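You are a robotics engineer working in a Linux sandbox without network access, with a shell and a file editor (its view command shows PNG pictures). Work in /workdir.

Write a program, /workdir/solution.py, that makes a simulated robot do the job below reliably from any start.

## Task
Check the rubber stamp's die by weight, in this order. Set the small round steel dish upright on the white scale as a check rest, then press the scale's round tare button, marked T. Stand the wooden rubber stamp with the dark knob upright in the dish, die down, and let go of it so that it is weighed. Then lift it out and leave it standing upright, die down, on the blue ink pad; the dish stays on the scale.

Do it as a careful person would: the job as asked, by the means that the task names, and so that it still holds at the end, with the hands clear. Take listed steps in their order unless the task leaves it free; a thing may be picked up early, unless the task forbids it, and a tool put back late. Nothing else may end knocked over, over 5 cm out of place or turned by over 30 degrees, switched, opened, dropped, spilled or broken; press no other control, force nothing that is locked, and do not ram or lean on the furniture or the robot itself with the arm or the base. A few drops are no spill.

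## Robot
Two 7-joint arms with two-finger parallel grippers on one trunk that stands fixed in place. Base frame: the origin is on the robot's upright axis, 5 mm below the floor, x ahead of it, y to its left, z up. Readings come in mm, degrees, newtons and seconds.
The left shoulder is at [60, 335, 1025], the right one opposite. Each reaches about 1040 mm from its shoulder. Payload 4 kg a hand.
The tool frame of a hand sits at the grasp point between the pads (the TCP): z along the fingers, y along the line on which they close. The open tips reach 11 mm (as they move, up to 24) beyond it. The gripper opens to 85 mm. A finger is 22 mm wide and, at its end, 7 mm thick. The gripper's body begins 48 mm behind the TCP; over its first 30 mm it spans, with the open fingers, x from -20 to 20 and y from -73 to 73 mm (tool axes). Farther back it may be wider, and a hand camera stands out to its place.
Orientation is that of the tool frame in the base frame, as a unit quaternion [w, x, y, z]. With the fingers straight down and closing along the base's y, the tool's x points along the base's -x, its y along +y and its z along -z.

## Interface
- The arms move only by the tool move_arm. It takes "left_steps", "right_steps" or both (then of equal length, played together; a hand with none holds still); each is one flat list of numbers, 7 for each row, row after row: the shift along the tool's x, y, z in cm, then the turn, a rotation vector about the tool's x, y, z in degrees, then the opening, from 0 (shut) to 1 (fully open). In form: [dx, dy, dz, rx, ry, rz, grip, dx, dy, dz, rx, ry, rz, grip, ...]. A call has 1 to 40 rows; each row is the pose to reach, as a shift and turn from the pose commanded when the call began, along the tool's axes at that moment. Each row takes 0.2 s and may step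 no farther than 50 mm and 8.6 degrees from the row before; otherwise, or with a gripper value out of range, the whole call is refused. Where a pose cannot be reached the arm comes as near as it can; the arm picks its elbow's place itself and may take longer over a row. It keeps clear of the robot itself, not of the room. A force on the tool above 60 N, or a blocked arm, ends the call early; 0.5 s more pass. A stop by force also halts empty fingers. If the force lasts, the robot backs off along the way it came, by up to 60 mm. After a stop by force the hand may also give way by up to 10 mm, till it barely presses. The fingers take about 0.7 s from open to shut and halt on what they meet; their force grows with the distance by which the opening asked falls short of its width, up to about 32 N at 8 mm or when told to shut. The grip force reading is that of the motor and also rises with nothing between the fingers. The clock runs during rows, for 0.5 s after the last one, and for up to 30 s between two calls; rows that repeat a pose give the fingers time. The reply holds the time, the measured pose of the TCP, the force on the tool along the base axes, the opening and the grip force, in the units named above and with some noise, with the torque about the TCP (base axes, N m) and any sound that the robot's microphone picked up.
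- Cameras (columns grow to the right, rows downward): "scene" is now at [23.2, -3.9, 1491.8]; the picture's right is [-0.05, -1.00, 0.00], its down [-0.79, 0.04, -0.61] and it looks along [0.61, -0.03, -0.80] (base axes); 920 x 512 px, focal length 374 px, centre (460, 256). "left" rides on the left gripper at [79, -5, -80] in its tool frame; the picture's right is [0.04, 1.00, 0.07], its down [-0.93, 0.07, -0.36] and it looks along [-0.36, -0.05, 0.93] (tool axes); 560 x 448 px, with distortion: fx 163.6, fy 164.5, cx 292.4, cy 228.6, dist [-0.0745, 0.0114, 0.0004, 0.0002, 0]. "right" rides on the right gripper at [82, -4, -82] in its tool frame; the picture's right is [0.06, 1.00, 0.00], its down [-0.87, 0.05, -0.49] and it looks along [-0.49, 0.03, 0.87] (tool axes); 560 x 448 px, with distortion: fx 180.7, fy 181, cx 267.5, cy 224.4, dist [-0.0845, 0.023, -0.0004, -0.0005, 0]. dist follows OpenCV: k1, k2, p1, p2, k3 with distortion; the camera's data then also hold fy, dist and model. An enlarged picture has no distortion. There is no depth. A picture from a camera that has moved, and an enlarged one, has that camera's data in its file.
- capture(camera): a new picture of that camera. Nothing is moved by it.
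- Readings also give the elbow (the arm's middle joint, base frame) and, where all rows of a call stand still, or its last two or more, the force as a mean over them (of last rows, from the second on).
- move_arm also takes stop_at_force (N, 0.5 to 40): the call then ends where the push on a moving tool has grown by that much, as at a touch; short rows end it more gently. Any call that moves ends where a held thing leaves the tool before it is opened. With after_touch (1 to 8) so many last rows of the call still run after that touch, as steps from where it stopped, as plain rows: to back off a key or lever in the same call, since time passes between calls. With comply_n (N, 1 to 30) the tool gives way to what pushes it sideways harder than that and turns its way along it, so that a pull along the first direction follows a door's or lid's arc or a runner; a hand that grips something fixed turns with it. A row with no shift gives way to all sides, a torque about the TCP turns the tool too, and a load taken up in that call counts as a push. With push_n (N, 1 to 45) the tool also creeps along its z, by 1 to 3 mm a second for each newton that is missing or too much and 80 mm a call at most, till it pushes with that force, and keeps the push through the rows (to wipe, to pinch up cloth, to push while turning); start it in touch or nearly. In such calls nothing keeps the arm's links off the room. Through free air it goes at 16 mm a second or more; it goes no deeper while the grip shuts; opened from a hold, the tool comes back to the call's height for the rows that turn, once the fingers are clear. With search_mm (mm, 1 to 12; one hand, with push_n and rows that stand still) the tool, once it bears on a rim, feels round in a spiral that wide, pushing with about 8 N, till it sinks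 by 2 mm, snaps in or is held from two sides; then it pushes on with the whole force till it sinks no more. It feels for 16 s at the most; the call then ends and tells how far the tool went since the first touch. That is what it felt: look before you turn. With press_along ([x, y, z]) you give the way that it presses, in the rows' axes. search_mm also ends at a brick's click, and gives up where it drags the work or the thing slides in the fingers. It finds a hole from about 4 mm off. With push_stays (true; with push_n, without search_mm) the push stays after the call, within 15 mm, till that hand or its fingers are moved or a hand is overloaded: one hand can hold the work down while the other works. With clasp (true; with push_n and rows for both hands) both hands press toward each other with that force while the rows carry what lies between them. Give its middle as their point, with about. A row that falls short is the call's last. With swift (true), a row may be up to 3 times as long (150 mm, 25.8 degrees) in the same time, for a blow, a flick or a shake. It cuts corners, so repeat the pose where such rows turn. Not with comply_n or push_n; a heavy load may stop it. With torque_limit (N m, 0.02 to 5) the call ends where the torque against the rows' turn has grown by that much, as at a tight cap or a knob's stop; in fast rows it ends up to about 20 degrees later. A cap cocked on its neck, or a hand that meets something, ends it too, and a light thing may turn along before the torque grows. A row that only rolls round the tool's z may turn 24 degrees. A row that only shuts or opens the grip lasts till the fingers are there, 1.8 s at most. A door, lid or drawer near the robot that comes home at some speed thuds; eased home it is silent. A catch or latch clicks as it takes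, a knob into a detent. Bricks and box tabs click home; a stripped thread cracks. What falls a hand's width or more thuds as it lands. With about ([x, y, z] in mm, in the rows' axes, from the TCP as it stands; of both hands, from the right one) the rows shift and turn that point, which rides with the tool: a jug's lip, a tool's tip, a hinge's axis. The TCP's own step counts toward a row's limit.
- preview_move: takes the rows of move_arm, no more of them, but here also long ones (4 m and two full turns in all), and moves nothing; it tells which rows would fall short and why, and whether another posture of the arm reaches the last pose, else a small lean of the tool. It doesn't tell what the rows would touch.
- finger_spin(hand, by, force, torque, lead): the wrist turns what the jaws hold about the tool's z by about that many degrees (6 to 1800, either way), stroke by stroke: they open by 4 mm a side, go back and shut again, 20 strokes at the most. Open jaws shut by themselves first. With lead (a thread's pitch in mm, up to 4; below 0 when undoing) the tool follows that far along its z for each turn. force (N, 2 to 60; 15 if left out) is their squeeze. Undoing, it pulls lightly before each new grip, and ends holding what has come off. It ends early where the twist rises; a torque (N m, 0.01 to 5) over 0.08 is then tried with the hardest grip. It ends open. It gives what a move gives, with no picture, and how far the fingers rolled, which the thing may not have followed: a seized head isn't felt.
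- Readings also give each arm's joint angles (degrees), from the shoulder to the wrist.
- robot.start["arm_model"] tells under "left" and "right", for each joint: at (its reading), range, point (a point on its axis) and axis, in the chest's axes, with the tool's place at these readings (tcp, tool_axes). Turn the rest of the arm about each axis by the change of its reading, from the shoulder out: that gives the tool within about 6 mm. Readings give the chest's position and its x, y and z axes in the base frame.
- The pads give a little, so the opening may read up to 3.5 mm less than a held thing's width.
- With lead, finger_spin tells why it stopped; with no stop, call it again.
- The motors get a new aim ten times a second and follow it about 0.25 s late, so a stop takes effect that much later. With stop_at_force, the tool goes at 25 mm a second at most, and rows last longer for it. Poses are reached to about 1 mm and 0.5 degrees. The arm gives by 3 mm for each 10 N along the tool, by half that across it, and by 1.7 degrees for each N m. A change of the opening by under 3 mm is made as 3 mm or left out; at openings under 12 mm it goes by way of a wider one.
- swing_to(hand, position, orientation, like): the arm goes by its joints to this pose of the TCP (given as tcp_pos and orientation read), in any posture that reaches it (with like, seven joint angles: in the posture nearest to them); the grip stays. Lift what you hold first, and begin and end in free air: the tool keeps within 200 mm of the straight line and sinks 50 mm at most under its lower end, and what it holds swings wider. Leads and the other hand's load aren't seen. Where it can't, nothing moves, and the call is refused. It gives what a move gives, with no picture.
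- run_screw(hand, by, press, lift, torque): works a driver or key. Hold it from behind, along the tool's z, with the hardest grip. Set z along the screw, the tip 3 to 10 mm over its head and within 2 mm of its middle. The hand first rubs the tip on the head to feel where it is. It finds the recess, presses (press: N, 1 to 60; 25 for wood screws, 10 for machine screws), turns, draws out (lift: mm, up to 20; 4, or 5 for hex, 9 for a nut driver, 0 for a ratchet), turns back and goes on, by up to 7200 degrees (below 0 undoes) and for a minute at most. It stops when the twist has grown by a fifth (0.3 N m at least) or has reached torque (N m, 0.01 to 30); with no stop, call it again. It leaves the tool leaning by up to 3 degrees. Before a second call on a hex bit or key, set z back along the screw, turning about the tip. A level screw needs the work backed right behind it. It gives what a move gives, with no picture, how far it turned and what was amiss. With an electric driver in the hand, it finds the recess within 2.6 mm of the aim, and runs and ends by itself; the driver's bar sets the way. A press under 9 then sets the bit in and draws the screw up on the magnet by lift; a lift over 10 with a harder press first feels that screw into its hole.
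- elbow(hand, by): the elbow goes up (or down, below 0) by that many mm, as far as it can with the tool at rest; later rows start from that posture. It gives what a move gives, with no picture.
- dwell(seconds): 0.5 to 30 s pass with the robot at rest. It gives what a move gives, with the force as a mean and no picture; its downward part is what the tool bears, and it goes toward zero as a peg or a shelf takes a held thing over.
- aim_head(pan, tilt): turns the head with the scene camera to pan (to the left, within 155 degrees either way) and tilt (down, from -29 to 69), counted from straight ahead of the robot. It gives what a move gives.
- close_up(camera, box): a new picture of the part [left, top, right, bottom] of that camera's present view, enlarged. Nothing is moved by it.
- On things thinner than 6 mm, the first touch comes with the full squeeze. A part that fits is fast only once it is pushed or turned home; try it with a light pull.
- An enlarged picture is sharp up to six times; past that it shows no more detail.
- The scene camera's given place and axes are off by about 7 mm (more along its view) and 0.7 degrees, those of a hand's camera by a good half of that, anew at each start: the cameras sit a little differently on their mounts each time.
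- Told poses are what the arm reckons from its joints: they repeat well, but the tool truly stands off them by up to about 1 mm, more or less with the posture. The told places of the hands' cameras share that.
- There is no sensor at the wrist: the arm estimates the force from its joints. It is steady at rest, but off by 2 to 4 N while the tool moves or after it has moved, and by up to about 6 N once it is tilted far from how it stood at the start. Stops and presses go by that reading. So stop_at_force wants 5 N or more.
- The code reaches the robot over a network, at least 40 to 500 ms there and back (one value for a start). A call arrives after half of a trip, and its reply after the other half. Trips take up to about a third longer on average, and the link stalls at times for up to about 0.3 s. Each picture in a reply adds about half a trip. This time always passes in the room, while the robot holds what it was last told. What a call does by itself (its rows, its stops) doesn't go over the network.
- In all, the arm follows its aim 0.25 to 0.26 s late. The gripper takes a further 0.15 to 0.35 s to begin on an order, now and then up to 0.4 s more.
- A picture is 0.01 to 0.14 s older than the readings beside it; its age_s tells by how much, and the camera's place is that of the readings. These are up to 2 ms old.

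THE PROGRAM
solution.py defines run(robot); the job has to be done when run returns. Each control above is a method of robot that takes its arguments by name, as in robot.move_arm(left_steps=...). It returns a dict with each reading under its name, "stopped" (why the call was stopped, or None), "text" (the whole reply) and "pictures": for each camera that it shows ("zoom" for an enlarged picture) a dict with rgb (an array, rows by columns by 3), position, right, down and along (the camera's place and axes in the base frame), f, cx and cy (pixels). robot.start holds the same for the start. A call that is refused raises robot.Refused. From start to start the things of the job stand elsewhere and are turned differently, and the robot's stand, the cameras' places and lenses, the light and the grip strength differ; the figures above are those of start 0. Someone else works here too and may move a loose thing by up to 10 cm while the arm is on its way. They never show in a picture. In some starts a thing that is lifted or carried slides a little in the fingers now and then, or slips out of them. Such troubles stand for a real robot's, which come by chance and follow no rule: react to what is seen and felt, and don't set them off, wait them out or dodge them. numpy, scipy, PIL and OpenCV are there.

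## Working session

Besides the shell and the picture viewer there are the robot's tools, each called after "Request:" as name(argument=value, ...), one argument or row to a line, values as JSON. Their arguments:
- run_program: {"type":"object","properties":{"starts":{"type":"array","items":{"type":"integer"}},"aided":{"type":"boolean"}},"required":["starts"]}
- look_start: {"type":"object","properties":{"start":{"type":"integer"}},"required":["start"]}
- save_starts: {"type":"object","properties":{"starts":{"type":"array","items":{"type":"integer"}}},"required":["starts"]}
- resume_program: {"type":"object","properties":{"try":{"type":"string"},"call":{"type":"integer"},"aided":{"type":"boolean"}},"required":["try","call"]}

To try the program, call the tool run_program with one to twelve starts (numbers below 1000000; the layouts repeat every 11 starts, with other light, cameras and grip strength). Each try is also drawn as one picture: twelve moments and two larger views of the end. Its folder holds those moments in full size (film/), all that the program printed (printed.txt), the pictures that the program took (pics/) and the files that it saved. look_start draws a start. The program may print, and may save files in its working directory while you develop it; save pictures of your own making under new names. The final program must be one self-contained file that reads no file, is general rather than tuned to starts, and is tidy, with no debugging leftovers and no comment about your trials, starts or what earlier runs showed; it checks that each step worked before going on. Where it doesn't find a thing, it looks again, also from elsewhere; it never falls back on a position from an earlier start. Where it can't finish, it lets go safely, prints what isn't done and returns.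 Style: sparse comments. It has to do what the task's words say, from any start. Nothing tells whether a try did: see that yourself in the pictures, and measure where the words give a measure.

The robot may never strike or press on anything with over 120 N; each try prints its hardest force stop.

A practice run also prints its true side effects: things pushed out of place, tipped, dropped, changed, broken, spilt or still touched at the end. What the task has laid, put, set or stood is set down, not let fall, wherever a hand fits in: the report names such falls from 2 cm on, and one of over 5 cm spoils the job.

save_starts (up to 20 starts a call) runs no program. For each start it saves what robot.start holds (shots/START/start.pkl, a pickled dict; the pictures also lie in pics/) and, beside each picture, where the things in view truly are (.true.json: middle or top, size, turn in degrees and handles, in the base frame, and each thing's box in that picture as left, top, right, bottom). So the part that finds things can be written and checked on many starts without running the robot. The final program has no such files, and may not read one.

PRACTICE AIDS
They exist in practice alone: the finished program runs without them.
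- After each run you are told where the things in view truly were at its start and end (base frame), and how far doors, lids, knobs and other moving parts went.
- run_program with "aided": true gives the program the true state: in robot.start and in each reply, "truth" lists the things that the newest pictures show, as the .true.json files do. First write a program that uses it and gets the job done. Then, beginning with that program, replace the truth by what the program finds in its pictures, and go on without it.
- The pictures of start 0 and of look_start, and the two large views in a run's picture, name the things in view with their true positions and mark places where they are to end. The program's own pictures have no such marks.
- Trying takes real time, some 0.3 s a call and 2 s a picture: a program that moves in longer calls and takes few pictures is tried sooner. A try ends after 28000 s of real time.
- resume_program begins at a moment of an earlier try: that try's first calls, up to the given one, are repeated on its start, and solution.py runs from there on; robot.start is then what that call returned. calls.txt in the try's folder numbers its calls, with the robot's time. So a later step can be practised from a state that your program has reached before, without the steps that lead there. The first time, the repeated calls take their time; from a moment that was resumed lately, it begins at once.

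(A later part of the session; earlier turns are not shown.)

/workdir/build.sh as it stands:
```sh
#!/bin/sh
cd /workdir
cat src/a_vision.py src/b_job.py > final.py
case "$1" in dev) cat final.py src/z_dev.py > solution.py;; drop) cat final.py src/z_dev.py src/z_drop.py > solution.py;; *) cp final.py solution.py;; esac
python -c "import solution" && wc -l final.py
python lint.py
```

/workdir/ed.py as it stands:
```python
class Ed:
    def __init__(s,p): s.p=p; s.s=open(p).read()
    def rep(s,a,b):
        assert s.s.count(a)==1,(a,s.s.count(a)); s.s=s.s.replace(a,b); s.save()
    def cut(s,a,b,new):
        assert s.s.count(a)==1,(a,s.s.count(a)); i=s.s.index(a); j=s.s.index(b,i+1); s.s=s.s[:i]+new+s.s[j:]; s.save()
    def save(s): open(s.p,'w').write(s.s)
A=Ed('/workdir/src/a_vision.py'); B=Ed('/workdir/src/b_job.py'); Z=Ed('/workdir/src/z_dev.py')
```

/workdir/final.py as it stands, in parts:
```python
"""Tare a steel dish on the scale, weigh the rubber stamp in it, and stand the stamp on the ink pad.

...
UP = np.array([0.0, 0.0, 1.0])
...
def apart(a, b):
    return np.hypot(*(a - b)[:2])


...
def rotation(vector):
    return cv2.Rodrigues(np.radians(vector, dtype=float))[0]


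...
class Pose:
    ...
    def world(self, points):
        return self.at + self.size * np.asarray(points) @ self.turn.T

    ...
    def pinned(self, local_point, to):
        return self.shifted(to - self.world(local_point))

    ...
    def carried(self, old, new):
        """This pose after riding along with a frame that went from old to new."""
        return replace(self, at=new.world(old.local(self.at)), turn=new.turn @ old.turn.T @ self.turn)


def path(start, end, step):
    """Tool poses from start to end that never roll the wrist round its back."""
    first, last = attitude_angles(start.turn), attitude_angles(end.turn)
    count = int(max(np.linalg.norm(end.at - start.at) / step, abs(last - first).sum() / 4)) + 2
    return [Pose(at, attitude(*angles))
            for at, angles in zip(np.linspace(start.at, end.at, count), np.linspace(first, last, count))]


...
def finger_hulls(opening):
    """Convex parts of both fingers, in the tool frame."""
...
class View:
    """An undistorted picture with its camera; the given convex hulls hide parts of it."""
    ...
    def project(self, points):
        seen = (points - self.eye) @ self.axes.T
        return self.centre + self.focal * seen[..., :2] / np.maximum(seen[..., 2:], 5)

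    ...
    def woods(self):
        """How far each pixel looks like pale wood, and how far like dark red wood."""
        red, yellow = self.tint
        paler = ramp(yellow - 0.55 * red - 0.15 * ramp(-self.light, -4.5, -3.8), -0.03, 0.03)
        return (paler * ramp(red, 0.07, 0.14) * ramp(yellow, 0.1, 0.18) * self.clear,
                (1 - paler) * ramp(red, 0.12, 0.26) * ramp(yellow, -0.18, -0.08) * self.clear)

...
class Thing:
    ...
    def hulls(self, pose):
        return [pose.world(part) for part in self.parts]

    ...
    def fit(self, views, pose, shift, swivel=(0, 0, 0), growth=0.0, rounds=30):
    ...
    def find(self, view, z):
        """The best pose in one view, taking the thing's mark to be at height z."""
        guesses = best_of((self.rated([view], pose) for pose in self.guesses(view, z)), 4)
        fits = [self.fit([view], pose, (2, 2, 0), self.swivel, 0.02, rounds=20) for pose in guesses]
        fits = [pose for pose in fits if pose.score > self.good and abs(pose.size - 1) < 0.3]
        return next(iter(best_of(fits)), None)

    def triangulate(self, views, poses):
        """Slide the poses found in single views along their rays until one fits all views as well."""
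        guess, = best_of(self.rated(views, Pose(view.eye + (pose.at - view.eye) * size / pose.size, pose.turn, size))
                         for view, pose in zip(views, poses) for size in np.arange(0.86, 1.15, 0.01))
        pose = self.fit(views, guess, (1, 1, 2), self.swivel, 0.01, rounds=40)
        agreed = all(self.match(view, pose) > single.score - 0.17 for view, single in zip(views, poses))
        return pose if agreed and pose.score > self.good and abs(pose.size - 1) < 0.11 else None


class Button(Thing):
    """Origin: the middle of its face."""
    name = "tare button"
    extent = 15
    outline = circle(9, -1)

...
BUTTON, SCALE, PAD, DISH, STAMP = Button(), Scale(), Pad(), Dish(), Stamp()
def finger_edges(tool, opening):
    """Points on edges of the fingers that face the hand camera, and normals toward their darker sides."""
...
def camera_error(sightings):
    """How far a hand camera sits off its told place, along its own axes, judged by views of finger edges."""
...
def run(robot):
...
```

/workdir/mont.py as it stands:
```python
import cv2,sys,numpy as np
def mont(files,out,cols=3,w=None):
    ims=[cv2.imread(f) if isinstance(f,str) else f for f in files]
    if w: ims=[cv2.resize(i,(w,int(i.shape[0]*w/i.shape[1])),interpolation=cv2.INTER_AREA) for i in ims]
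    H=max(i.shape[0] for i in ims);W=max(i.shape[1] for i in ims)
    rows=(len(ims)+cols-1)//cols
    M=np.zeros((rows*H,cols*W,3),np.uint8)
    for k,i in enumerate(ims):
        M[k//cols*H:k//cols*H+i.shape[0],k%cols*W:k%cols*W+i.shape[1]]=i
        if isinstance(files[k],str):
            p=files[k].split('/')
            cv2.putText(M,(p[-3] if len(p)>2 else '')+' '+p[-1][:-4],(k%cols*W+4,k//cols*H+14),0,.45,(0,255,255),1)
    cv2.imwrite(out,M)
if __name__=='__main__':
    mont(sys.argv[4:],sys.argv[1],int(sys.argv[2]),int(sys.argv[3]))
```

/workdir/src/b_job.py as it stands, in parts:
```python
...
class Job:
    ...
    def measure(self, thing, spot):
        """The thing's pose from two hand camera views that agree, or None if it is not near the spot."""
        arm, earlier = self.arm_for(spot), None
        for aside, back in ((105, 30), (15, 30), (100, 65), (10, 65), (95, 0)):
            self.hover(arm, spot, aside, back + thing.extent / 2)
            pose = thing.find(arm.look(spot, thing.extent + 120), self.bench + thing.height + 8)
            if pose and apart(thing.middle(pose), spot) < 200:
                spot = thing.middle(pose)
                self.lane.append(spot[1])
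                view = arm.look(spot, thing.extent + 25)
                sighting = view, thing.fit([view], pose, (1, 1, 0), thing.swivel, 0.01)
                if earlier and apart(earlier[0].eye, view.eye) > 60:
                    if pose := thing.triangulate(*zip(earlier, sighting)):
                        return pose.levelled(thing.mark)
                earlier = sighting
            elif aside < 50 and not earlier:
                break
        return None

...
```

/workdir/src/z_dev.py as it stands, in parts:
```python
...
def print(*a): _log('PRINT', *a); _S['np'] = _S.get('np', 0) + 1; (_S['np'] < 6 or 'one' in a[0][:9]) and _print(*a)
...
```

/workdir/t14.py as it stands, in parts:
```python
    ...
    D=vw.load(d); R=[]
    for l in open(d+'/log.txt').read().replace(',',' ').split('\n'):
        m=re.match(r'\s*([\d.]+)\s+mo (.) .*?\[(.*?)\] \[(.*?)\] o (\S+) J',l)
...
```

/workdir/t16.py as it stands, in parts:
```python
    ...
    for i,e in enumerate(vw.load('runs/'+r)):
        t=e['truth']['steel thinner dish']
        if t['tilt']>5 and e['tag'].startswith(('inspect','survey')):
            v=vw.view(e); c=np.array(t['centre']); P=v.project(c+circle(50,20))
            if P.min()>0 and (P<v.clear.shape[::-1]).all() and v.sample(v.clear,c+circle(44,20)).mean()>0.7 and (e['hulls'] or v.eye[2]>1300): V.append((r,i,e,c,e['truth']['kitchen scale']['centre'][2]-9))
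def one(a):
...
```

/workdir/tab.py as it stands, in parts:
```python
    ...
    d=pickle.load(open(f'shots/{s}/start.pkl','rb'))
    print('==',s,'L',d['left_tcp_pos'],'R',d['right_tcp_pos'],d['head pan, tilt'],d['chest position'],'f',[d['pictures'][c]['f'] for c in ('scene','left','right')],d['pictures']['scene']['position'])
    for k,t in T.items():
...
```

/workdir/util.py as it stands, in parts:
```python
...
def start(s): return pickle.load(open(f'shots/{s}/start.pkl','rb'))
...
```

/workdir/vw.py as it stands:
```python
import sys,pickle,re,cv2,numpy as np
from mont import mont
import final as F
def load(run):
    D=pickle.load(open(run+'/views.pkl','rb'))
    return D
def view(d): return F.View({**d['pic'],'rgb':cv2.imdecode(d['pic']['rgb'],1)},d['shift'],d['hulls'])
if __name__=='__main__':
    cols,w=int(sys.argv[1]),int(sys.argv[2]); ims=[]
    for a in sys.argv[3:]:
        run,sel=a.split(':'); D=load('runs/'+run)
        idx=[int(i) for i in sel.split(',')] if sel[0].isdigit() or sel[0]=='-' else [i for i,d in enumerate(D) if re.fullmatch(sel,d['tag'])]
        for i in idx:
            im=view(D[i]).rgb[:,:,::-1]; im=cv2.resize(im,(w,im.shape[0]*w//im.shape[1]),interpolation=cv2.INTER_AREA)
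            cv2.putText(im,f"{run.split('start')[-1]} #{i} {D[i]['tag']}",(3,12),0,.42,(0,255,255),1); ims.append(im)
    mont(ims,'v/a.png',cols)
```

View /workdir/runs/016_start2007/film.png

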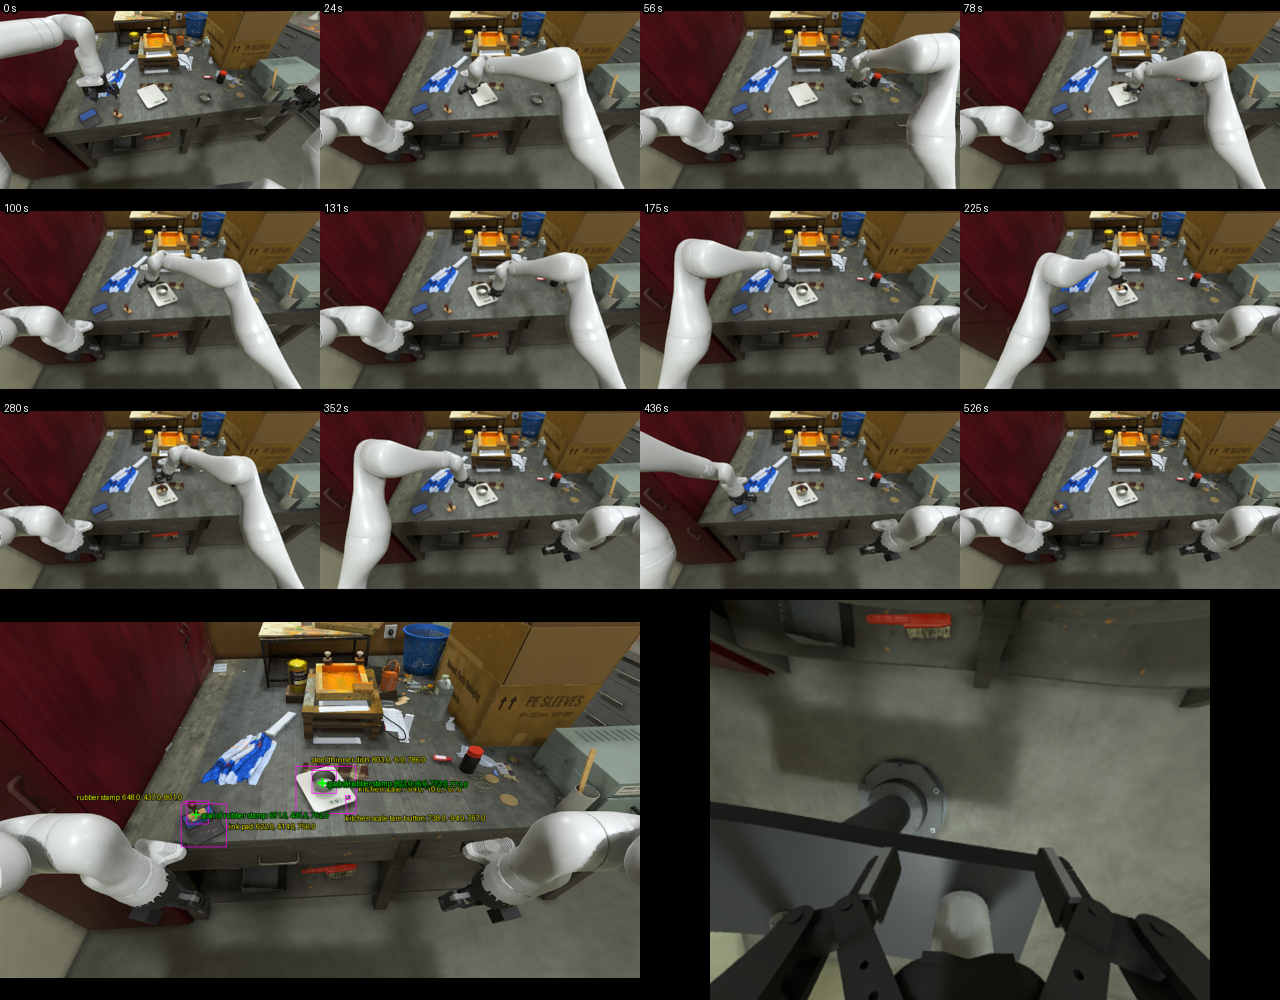

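```bash
cd /workdir && cat > pk.py <<'EOF'
import glob,os,re,json,numpy as np,cv2
def pics(run):
    calls=[l.split() for l in open(f'runs/{run}/calls.txt') if l[0].isdigit()]
    files=sorted(f for f in glob.glob(f'runs/{run}/pics/*.png') if not os.path.basename(f).startswith('000') and 'zoom' in f)
    cs=[c for c in calls if c[3]=='close_up']
    return calls,cs,files
def load(f):
    d=json.load(open(f[:-4]+'.json')); d={k:(np.array(v) if isinstance(v,list) else v) for k,v in d.items()}; d['rgb']=cv2.imread(f)[:,:,::-1].copy(); return d
if __name__=='__main__':
    import sys
    calls,cs,files=pics(sys.argv[1]); print(len(cs),len(files))
    print([(c[0],c[1],os.path.basename(f)[:3]) for c,f in zip(cs,files) if float(sys.argv[2])<float(c[1])<float(sys.argv[3])])
EOF
python pk.py 016_start2007 185 300; cat runs/016_start2007/pics/349_zoom.json | tr -d ' \n'; head -3 runs/016_start2007/calls.txt
```

```text
120 120
[('111', '188.6', '136'), ('112', '190.2', '137'), ('114', '193.1', '139'), ('115', '194.7', '140'), ('119', '205.6', '145'), ('133', '225.8', '161'), ('134', '226.3', '162'), ('143', '242.3', '172'), ('144', '244.4', '173'), ('146', '247.2', '175'), ('147', '249.3', '176'), ('149', '257.1', '179'), ('150', '259.4', '180'), ('152', '263.4', '183'), ('153', '265.6', '184'), ('158', '283.3', '190')]
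{"position":[767.8,-7.0,1005.9],"right":[-0.5329,-0.846,0.0186],"down":[-0.8462,0.533,-0.0007],"along":[-0.0094,-0.0161,-0.9998],"f":611.1,"cx":351.4,"cy":309.2,"age_s":0.096}1 7.8 s swing_to
2 15.7 s swing_to
3 16.9 s aim_head
```

```bash
cd /workdir && P=runs/016_start2007/pics; python mont.py v/a.png 4 400 $P/145_zoom.png $P/161_zoom.png $P/162_zoom.png $P/173_zoom.png $P/176_zoom.png $P/180_zoom.png $P/184_zoom.png $P/190_zoom.png; sed -n '119,142p' runs/016_start2007/calls.txt | tr '\n' ';'
```

```text
119 205.6 s close_up;120 209.2 s move_arm;121 210.9 s move_arm;122 212.2 s move_arm;123 213.1 s move_arm;124 214.6 s move_arm;125 215.9 s move_arm;126 217.3 s move_arm;127 218.8 s move_arm;128 220.4 s move_arm;129 221.8 s move_arm;130 223.3 s move_arm;131 224.6 s move_arm;132 225.6 s move_arm;133 225.8 s close_up;134 226.3 s close_up;135 228.2 s move_arm;136 230.9 s move_arm;137 234.1 s move_arm;138 236.4 s move_arm;139 237.9 s move_arm;140 239.2 s move_arm;141 240.8 s move_arm;142 242.1 s move_arm;
```

View /workdir/v/a.png

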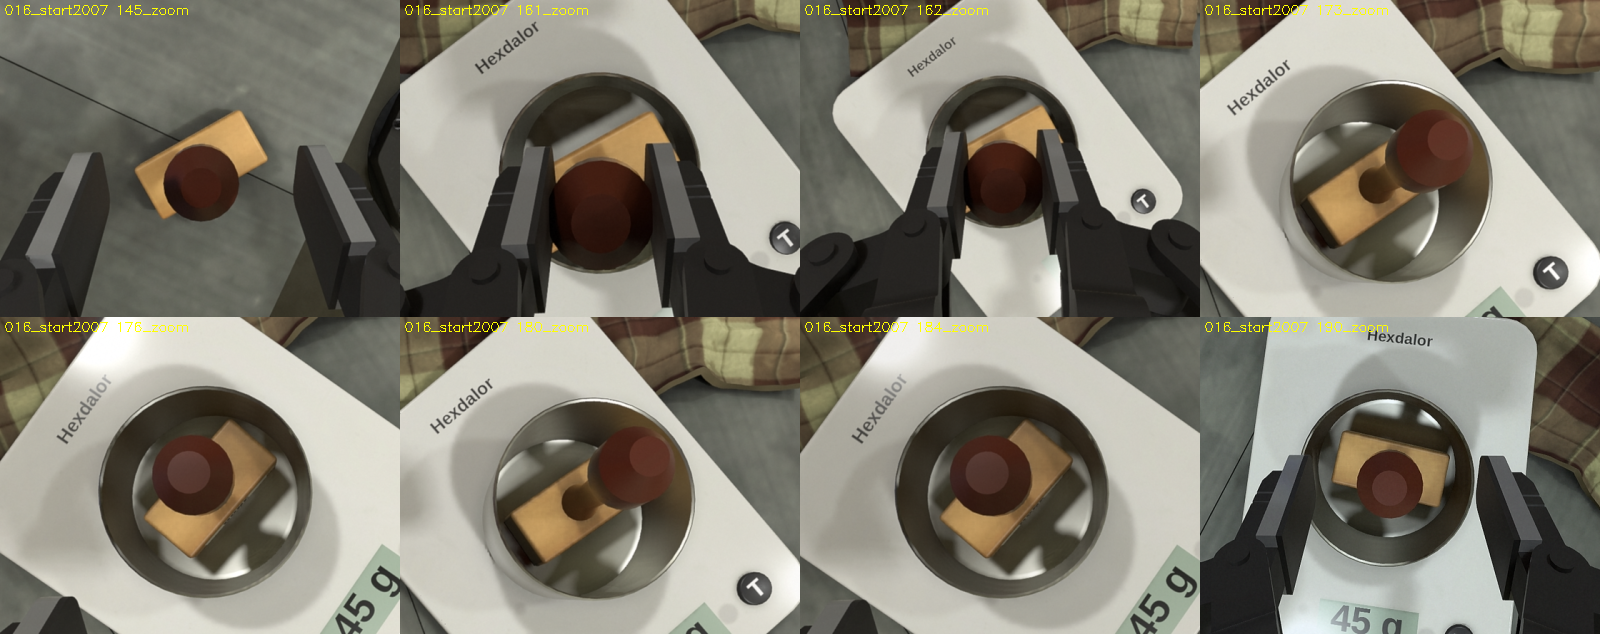

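```bash
cd /workdir && python pk.py 016_start2007 150 188; cat > t18.py <<'EOF'
from pk import *
from final import *
np.set_printoptions(precision=1,suppress=True)
P='runs/016_start2007/pics/%03d_zoom.png'
def meas(thing,pairs,bench=748):
    S=[]
    for a,b in pairs:
        p=thing.find(View(load(P%a)),bench+thing.height+8); v=View(load(P%b)); q=thing.fit([v],p,(1,1,0),thing.swivel,.01); S.append((v,q))
        print('  ',q.at,round(q.tilt,1),round(q.size,3),round(q.score,2))
    p=thing.triangulate(*zip(*S)); print(thing.name,p and (p.at,round(p.tilt,1),round(p.yaw),round(p.size,3),round(p.score,2)))
    return S,p
for pr in ([(172,173),(175,176)],[(179,180),(183,184)]):
    S,p=meas(STAMP,pr)
    vs=[s[0] for s in S]
    u=replace(p,turn=rotation(p.yaw*UP)).pinned(STAMP.mark,p.world(STAMP.mark))
    u=STAMP.fit(vs,u,(1,1,2),(0,0,3),.01,rounds=40); print('upright',u.at,u.size,u.score)
    u=STAMP.fit(vs,u,(1,1,2),(2,2,2),.01,rounds=60); print('free',u.at,u.tilt,u.size,u.score)
meas(DISH,[(172,173),(175,176)])
EOF
python t18.py
```

```text
120 120
[('84', '150.1', '105'), ('86', '151.9', '107'), ('87', '153.0', '108'), ('88', '153.4', '109'), ('90', '157.0', '112'), ('91', '158.5', '113'), ('92', '159.1', '114'), ('94', '161.0', '116'), ('95', '161.6', '117'), ('97', '163.9', '119'), ('98', '165.4', '120'), ('100', '167.4', '123'), ('101', '169.1', '124'), ('103', '172.5', '126'), ('105', '174.9', '129'), ('106', '176.4', '130'), ('108', '179.2', '132'), ('109', '180.7', '133')]
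   [807.2 -27.7 747.9] 5.3 1.131 0.68
   [808.1  -2.4 748.3] 0.4 1.12 0.78
stamp (array([800.8,  -5.3, 793.6]), np.float64(1.5), 107, np.float64(0.927), np.float64(0.69))
upright [801.8  -5.2 794.4] 0.9247841895346829 0.6829686760902405
free [800.8  -5.3 793.6] 1.5145954372958195 0.9275886042399876 0.6942817270755768
   [807.9 -27.5 746.9] 4.4 1.146 0.69
   [807.1  -2.8 748.8] 0.8 1.112 0.78
stamp (array([801.5,  -4.8, 793.8]), np.float64(0.8), 107, np.float64(0.921), np.float64(0.7))
upright [801.9  -4.9 793.5] 0.926626811779287 0.6986808478832245
free [801.6  -4.6 793.7] 0.5945247894927082 0.9253260638205386 0.7029446959495544
   [801.1 -15.2 751.1] 0.3 1.122 0.74
   [803.   -1.8 751. ] 0.4 1.126 0.82
dish (array([799.2,  -3.5, 779.4]), np.float64(0.2), 0, np.float64(0.994), np.float64(0.72))
```

Request:
save_starts(
  starts=[2007],
)

```text
shots/2007: start.pkl, pics/000_scene.true.json, pics/000_right.true.json, pics/000_left.true.json
```

```bash
cd /workdir && cat > t19.py <<'EOF'
from pk import *
from final import *
import pickle
np.set_printoptions(precision=1,suppress=True)
P='runs/016_start2007/pics/%03d_zoom.png'
st=pickle.load(open('shots/2007/start.pkl','rb'))
w,x,y,z=st['left_orientation']; t0=Pose(np.array(st['left_tcp_pos']),Rotation.from_quat([x,y,z,w]).as_matrix())
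def cam(d): return Pose(np.array(d['position']),np.array([d[k] for k in('right','down','along')]).T)
c0=cam(st['pictures']['left']); print(c0.at,load('runs/016_start2007/pics/000_left.png')['position'])
tool=lambda d:t0.carried(c0,cam(d))
sg=[]
for n in (107,112,116):
    d=load(P%n); sg.append((View(d),*finger_edges(tool(d),85.2))); print(n,d['f'],camera_error(sg[-1:]))
sh=camera_error(sg); print(sh)
def V(n):
    d=load(P%n); return View(d,sh,[tool(d).world(h) for h in finger_hulls(85)])
def meas(thing,pairs,bench=748):
    S=[]
    for a,b in pairs:
        p=thing.find(V(a),bench+thing.height+8); v=V(b); q=thing.fit([v],p,(1,1,0),thing.swivel,.01); S.append((v,q))
    p=thing.triangulate(*zip(*S)); print(thing.name,p and (p.at,p.world(thing.mark),round(p.tilt,1),round(p.yaw),round(p.size,3),round(p.score,2)))
    return S,p
for pr in ([(136,137),(139,140)],[(172,173),(175,176)],[(179,180),(183,184)]): S,p=meas(STAMP,pr)
meas(DISH,[(172,173),(175,176)]);meas(DISH,[(129,130),(132,133)])
from mont import mont
ims=[]
for v,q in S:
    im=v.rgb[:,:,::-1].copy()
    for h in STAMP.hulls(p): cv2.polylines(im,[cv2.convexHull(v.project(h).astype(np.int32))],True,(0,255,0),1)
    ims+= [im,np.dstack([0*v.woods[0],v.woods[0]*255,v.woods[1]*255]).astype(np.uint8)]
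mont(ims,'v/a.png',4,400)
EOF
python t19.py
```

```text
[ 425.2  212.  1127.5] [ 425.2  212.  1127.5]
107 337.3 [ 0.2 -4.3 11.9]
112 337.3 [ 0.2 -4.2 11.9]
116 180.9 [ 0.1 -4.2 11.8]
[ 0.2 -4.2 11.9]
stamp (array([631.1, 232.9, 749.1]), array([631.5, 233. , 812.5]), np.float64(0.4), 58, np.float64(0.991), np.float64(0.88))
stamp (array([805.4,  -7.6, 780.6]), array([806.2,  -7.7, 840. ]), np.float64(0.8), 107, np.float64(0.929), np.float64(0.7))
stamp (array([805.5,  -7.3, 777.8]), array([806.2,  -7.4, 837.7]), np.float64(0.6), 107, np.float64(0.937), np.float64(0.7))
dish (array([803.2,  -6.1, 765.1]), array([803. ,  -6.2, 805.3]), np.float64(0.3), 0, np.float64(1.006), np.float64(0.75))
dish (array([803.2,  -6.1, 765.3]), array([803.5,  -6.1, 805.5]), np.float64(0.4), 0, np.float64(1.005), np.float64(0.8))
```

View /workdir/v/a.png

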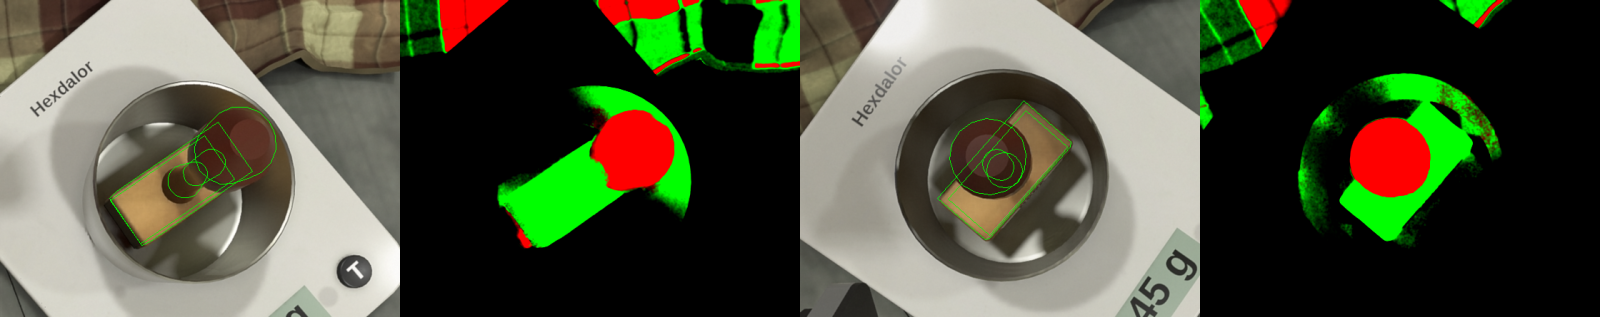

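```bash
cd /workdir && cat > t20.py <<'EOF'
import vw,glob,re,numpy as np,sys
from final import *
from multiprocessing import Pool
np.set_printoptions(precision=1,suppress=True)
def one(run):
    D=vw.load(run); out=[]; first={}
    for l in open(run+'/log.txt'):
        m=re.search(r'TRI \[(\d+), (\d+)\] (stamp|dish) \[',l)
        if not m: continue
        th={'stamp':STAMP,'dish':DISH}[m[3]]
        if th is DISH: continue
        es=[D[int(m[1])],D[int(m[2])]]; vs=[vw.view(e) for e in es]
        t=es[1]['truth']['rubber stamp']; b=es[1]['truth']['kitchen scale']['centre'][2]-9
        ps=[th.find(v,b+th.height+8) for v in vs]
        if not all(ps): out.append((run[-3:],m[1],'nofind')); continue
        p=th.triangulate(vs,ps)
        if not p: out.append((run[-3:],m[1],'notri')); continue
        s=first.setdefault(th,p.size)
        q=th.fit(vs,replace(p,size=s).pinned(th.mark,p.world(th.mark)),(1,1,3),th.swivel)
        c=np.array(t['centre']); ind=apart(c,np.array(es[1]['truth']['steel thinner dish']['centre']))<30
        out.append((run[-3:],m[1],ind,p.size/s,p.score,q.score-p.score,p.world([0,0,39])-c,q.world([0,0,39])-c,p.tilt-t['tilt'],q.tilt-t['tilt']))
    return out
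if __name__=='__main__':
    with Pool(2) as p: R=sum(p.map(one,sorted(glob.glob('runs/01[245]_*'))),[])
    print([r for r in R if len(r)==3]); R=[r for r in R if len(r)>3]
    for ind in (0,1):
        S=[r for r in R if r[2]==ind]; print(ind,len(S),'size',np.percentile([r[3] for r in S],[0,10,50,90,100]).round(3).tolist(),'dscore',np.percentile([r[5] for r in S],[0,10,50]).round(3).tolist())
        for k in (6,7): E=np.array([r[k] for r in S]); print('  ',E.mean(0),E.std(0),abs(E).max(0),'tilt',np.max([abs(r[k+2]) for r in S]).round(1))
EOF
time python t20.py; cat >> t19.py <<'EOF'
for pr in ([(172,173),(175,176)],[(179,180),(183,184)]):
    S,p=meas(STAMP,pr); q=STAMP.fit([s[0] for s in S],replace(p,size=.991).pinned(STAMP.mark,p.world(STAMP.mark)),(1,1,3),STAMP.swivel); print('sized',q.at,q.tilt,q.score)
EOF
python t19.py | tail -4
```

```text
Still running in the background as job /tmp/bash_jobs.1000/30d0d8085d67 (pid 7538).
```

```bash
cat /tmp/bash_jobs.1000/30d0d8085d67/stdout /tmp/bash_jobs.1000/30d0d8085d67/stderr
```

```text
[]
0 103 size [0.975, 0.986, 1.0, 1.007, 1.013] dscore [-0.013, -0.007, -0.001]
   [ 0.7 -0.3  1.2] [0.8 0.7 1.3] [2.1 2.2 4.4] tilt 1.3
   [ 0.7 -0.3  1. ] [0.8 0.8 1.3] [2.1 2.4 4.2] tilt 1.8
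1 74 size [0.951, 0.962, 0.989, 1.0, 1.014] dscore [-0.024, -0.013, -0.004]
   [ 0.6 -0.4  1.8] [0.8 0.8 2.1] [2.5 1.9 6.2] tilt 1.7
   [ 0.7 -0.4  0.7] [0.8 0.8 1.7] [2.7 2.  3.3] tilt 1.3
stamp (array([805.4,  -7.6, 780.6]), array([806.2,  -7.7, 840. ]), np.float64(0.8), 107, np.float64(0.929), np.float64(0.7))
sized [805.5  -7.5 770.4] 0.8021214370571246 0.6833830773830414
stamp (array([805.5,  -7.3, 777.8]), array([806.2,  -7.4, 837.7]), np.float64(0.6), 107, np.float64(0.937), np.float64(0.7))
sized [805.5  -7.1 769.9] 0.8798236527699406 0.7023780941963196

real	15m12.252s
user	28m47.879s
sys	0m0.902s
```

```bash
cd /workdir && cat > e42.py <<'EOF'
from ed import *
A.rep('''        return pose if agreed and pose.score > self.good and abs(pose.size - 1) < 0.11 else None
''','''        return pose if agreed and pose.score > self.good and abs(pose.size - 1) < 0.11 else None

    def resized(self, views, pose, size):
        """The pose fitted anew with the given size, if that matches about as well."""
        guess = replace(pose, size=size).pinned(self.mark, pose.world(self.mark))
        fitted = self.fit(views, guess, (1, 1, 3), self.swivel)
        return fitted if fitted.score > pose.score - 0.04 else pose
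''')
B.rep('''                    if pose := thing.triangulate(*zip(earlier, sighting)):
                        return''','''                    views, poses = zip(earlier, sighting)
                    if pose := thing.triangulate(views, poses):
                        if thing is STAMP and STAMP in self.first_places:
                            # Reflections in the dish blur the stamp's outline, so it keeps its first size.
                            pose = STAMP.resized(views, pose, self.first_places[STAMP].size)
                        return''')
EOF
python e42.py && ./build.sh && cat > ver.py <<'EOF'
# per try: last display picture before the stamp is fetched, picture of the stamp in the dish, display picture after the dwell, last picture
import sys
from pk import *
from mont import mont
ims=[]
for run in sorted(glob.glob('runs/'+sys.argv[1])):
    run=run[5:]; calls,cs,files=pics(run); assert len(cs)==len(files)
    dw=[int(c[0]) for c in calls if c[3]=='dwell'][-1]
    def disp(f):
        d=load(f); im=d['rgb'].astype(float); h,w=im.shape[:2]; c=im[h//2-25:h//2+25,w//2-25:w//2+25].reshape(-1,3); m=np.percentile(c,75,0); W=np.percentile(im.reshape(-1,3),80,0)
        m=m/W; return d['f']>450 and m[1]>1.06*m[0] and m[1]>1.04*m[2] and m[1]>.55
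    before=[f for c,f in zip(cs,files) if int(c[0])<dw]; after=[f for c,f in zip(cs,files) if int(c[0])>dw]
    z=[f for f in before if disp(f)]
    for f in (z[-1] if z else before[0],before[-1],after[0],[f for f in after][-9]):
        im=cv2.resize(cv2.imread(f),(200,160),interpolation=cv2.INTER_AREA); cv2.putText(im,run[9:]+' '+f[-12:-9],(3,12),0,.42,(0,0,255),1); ims.append(im)
mont(ims,'v/a.png',8)
EOF
python ver.py '016_*'
```

```text
1121 final.py
NAME varied 326
NAME votes 464
NAME drawbacks 951
NAME votes 460
NAME varied 324
NAME trouble 776
```

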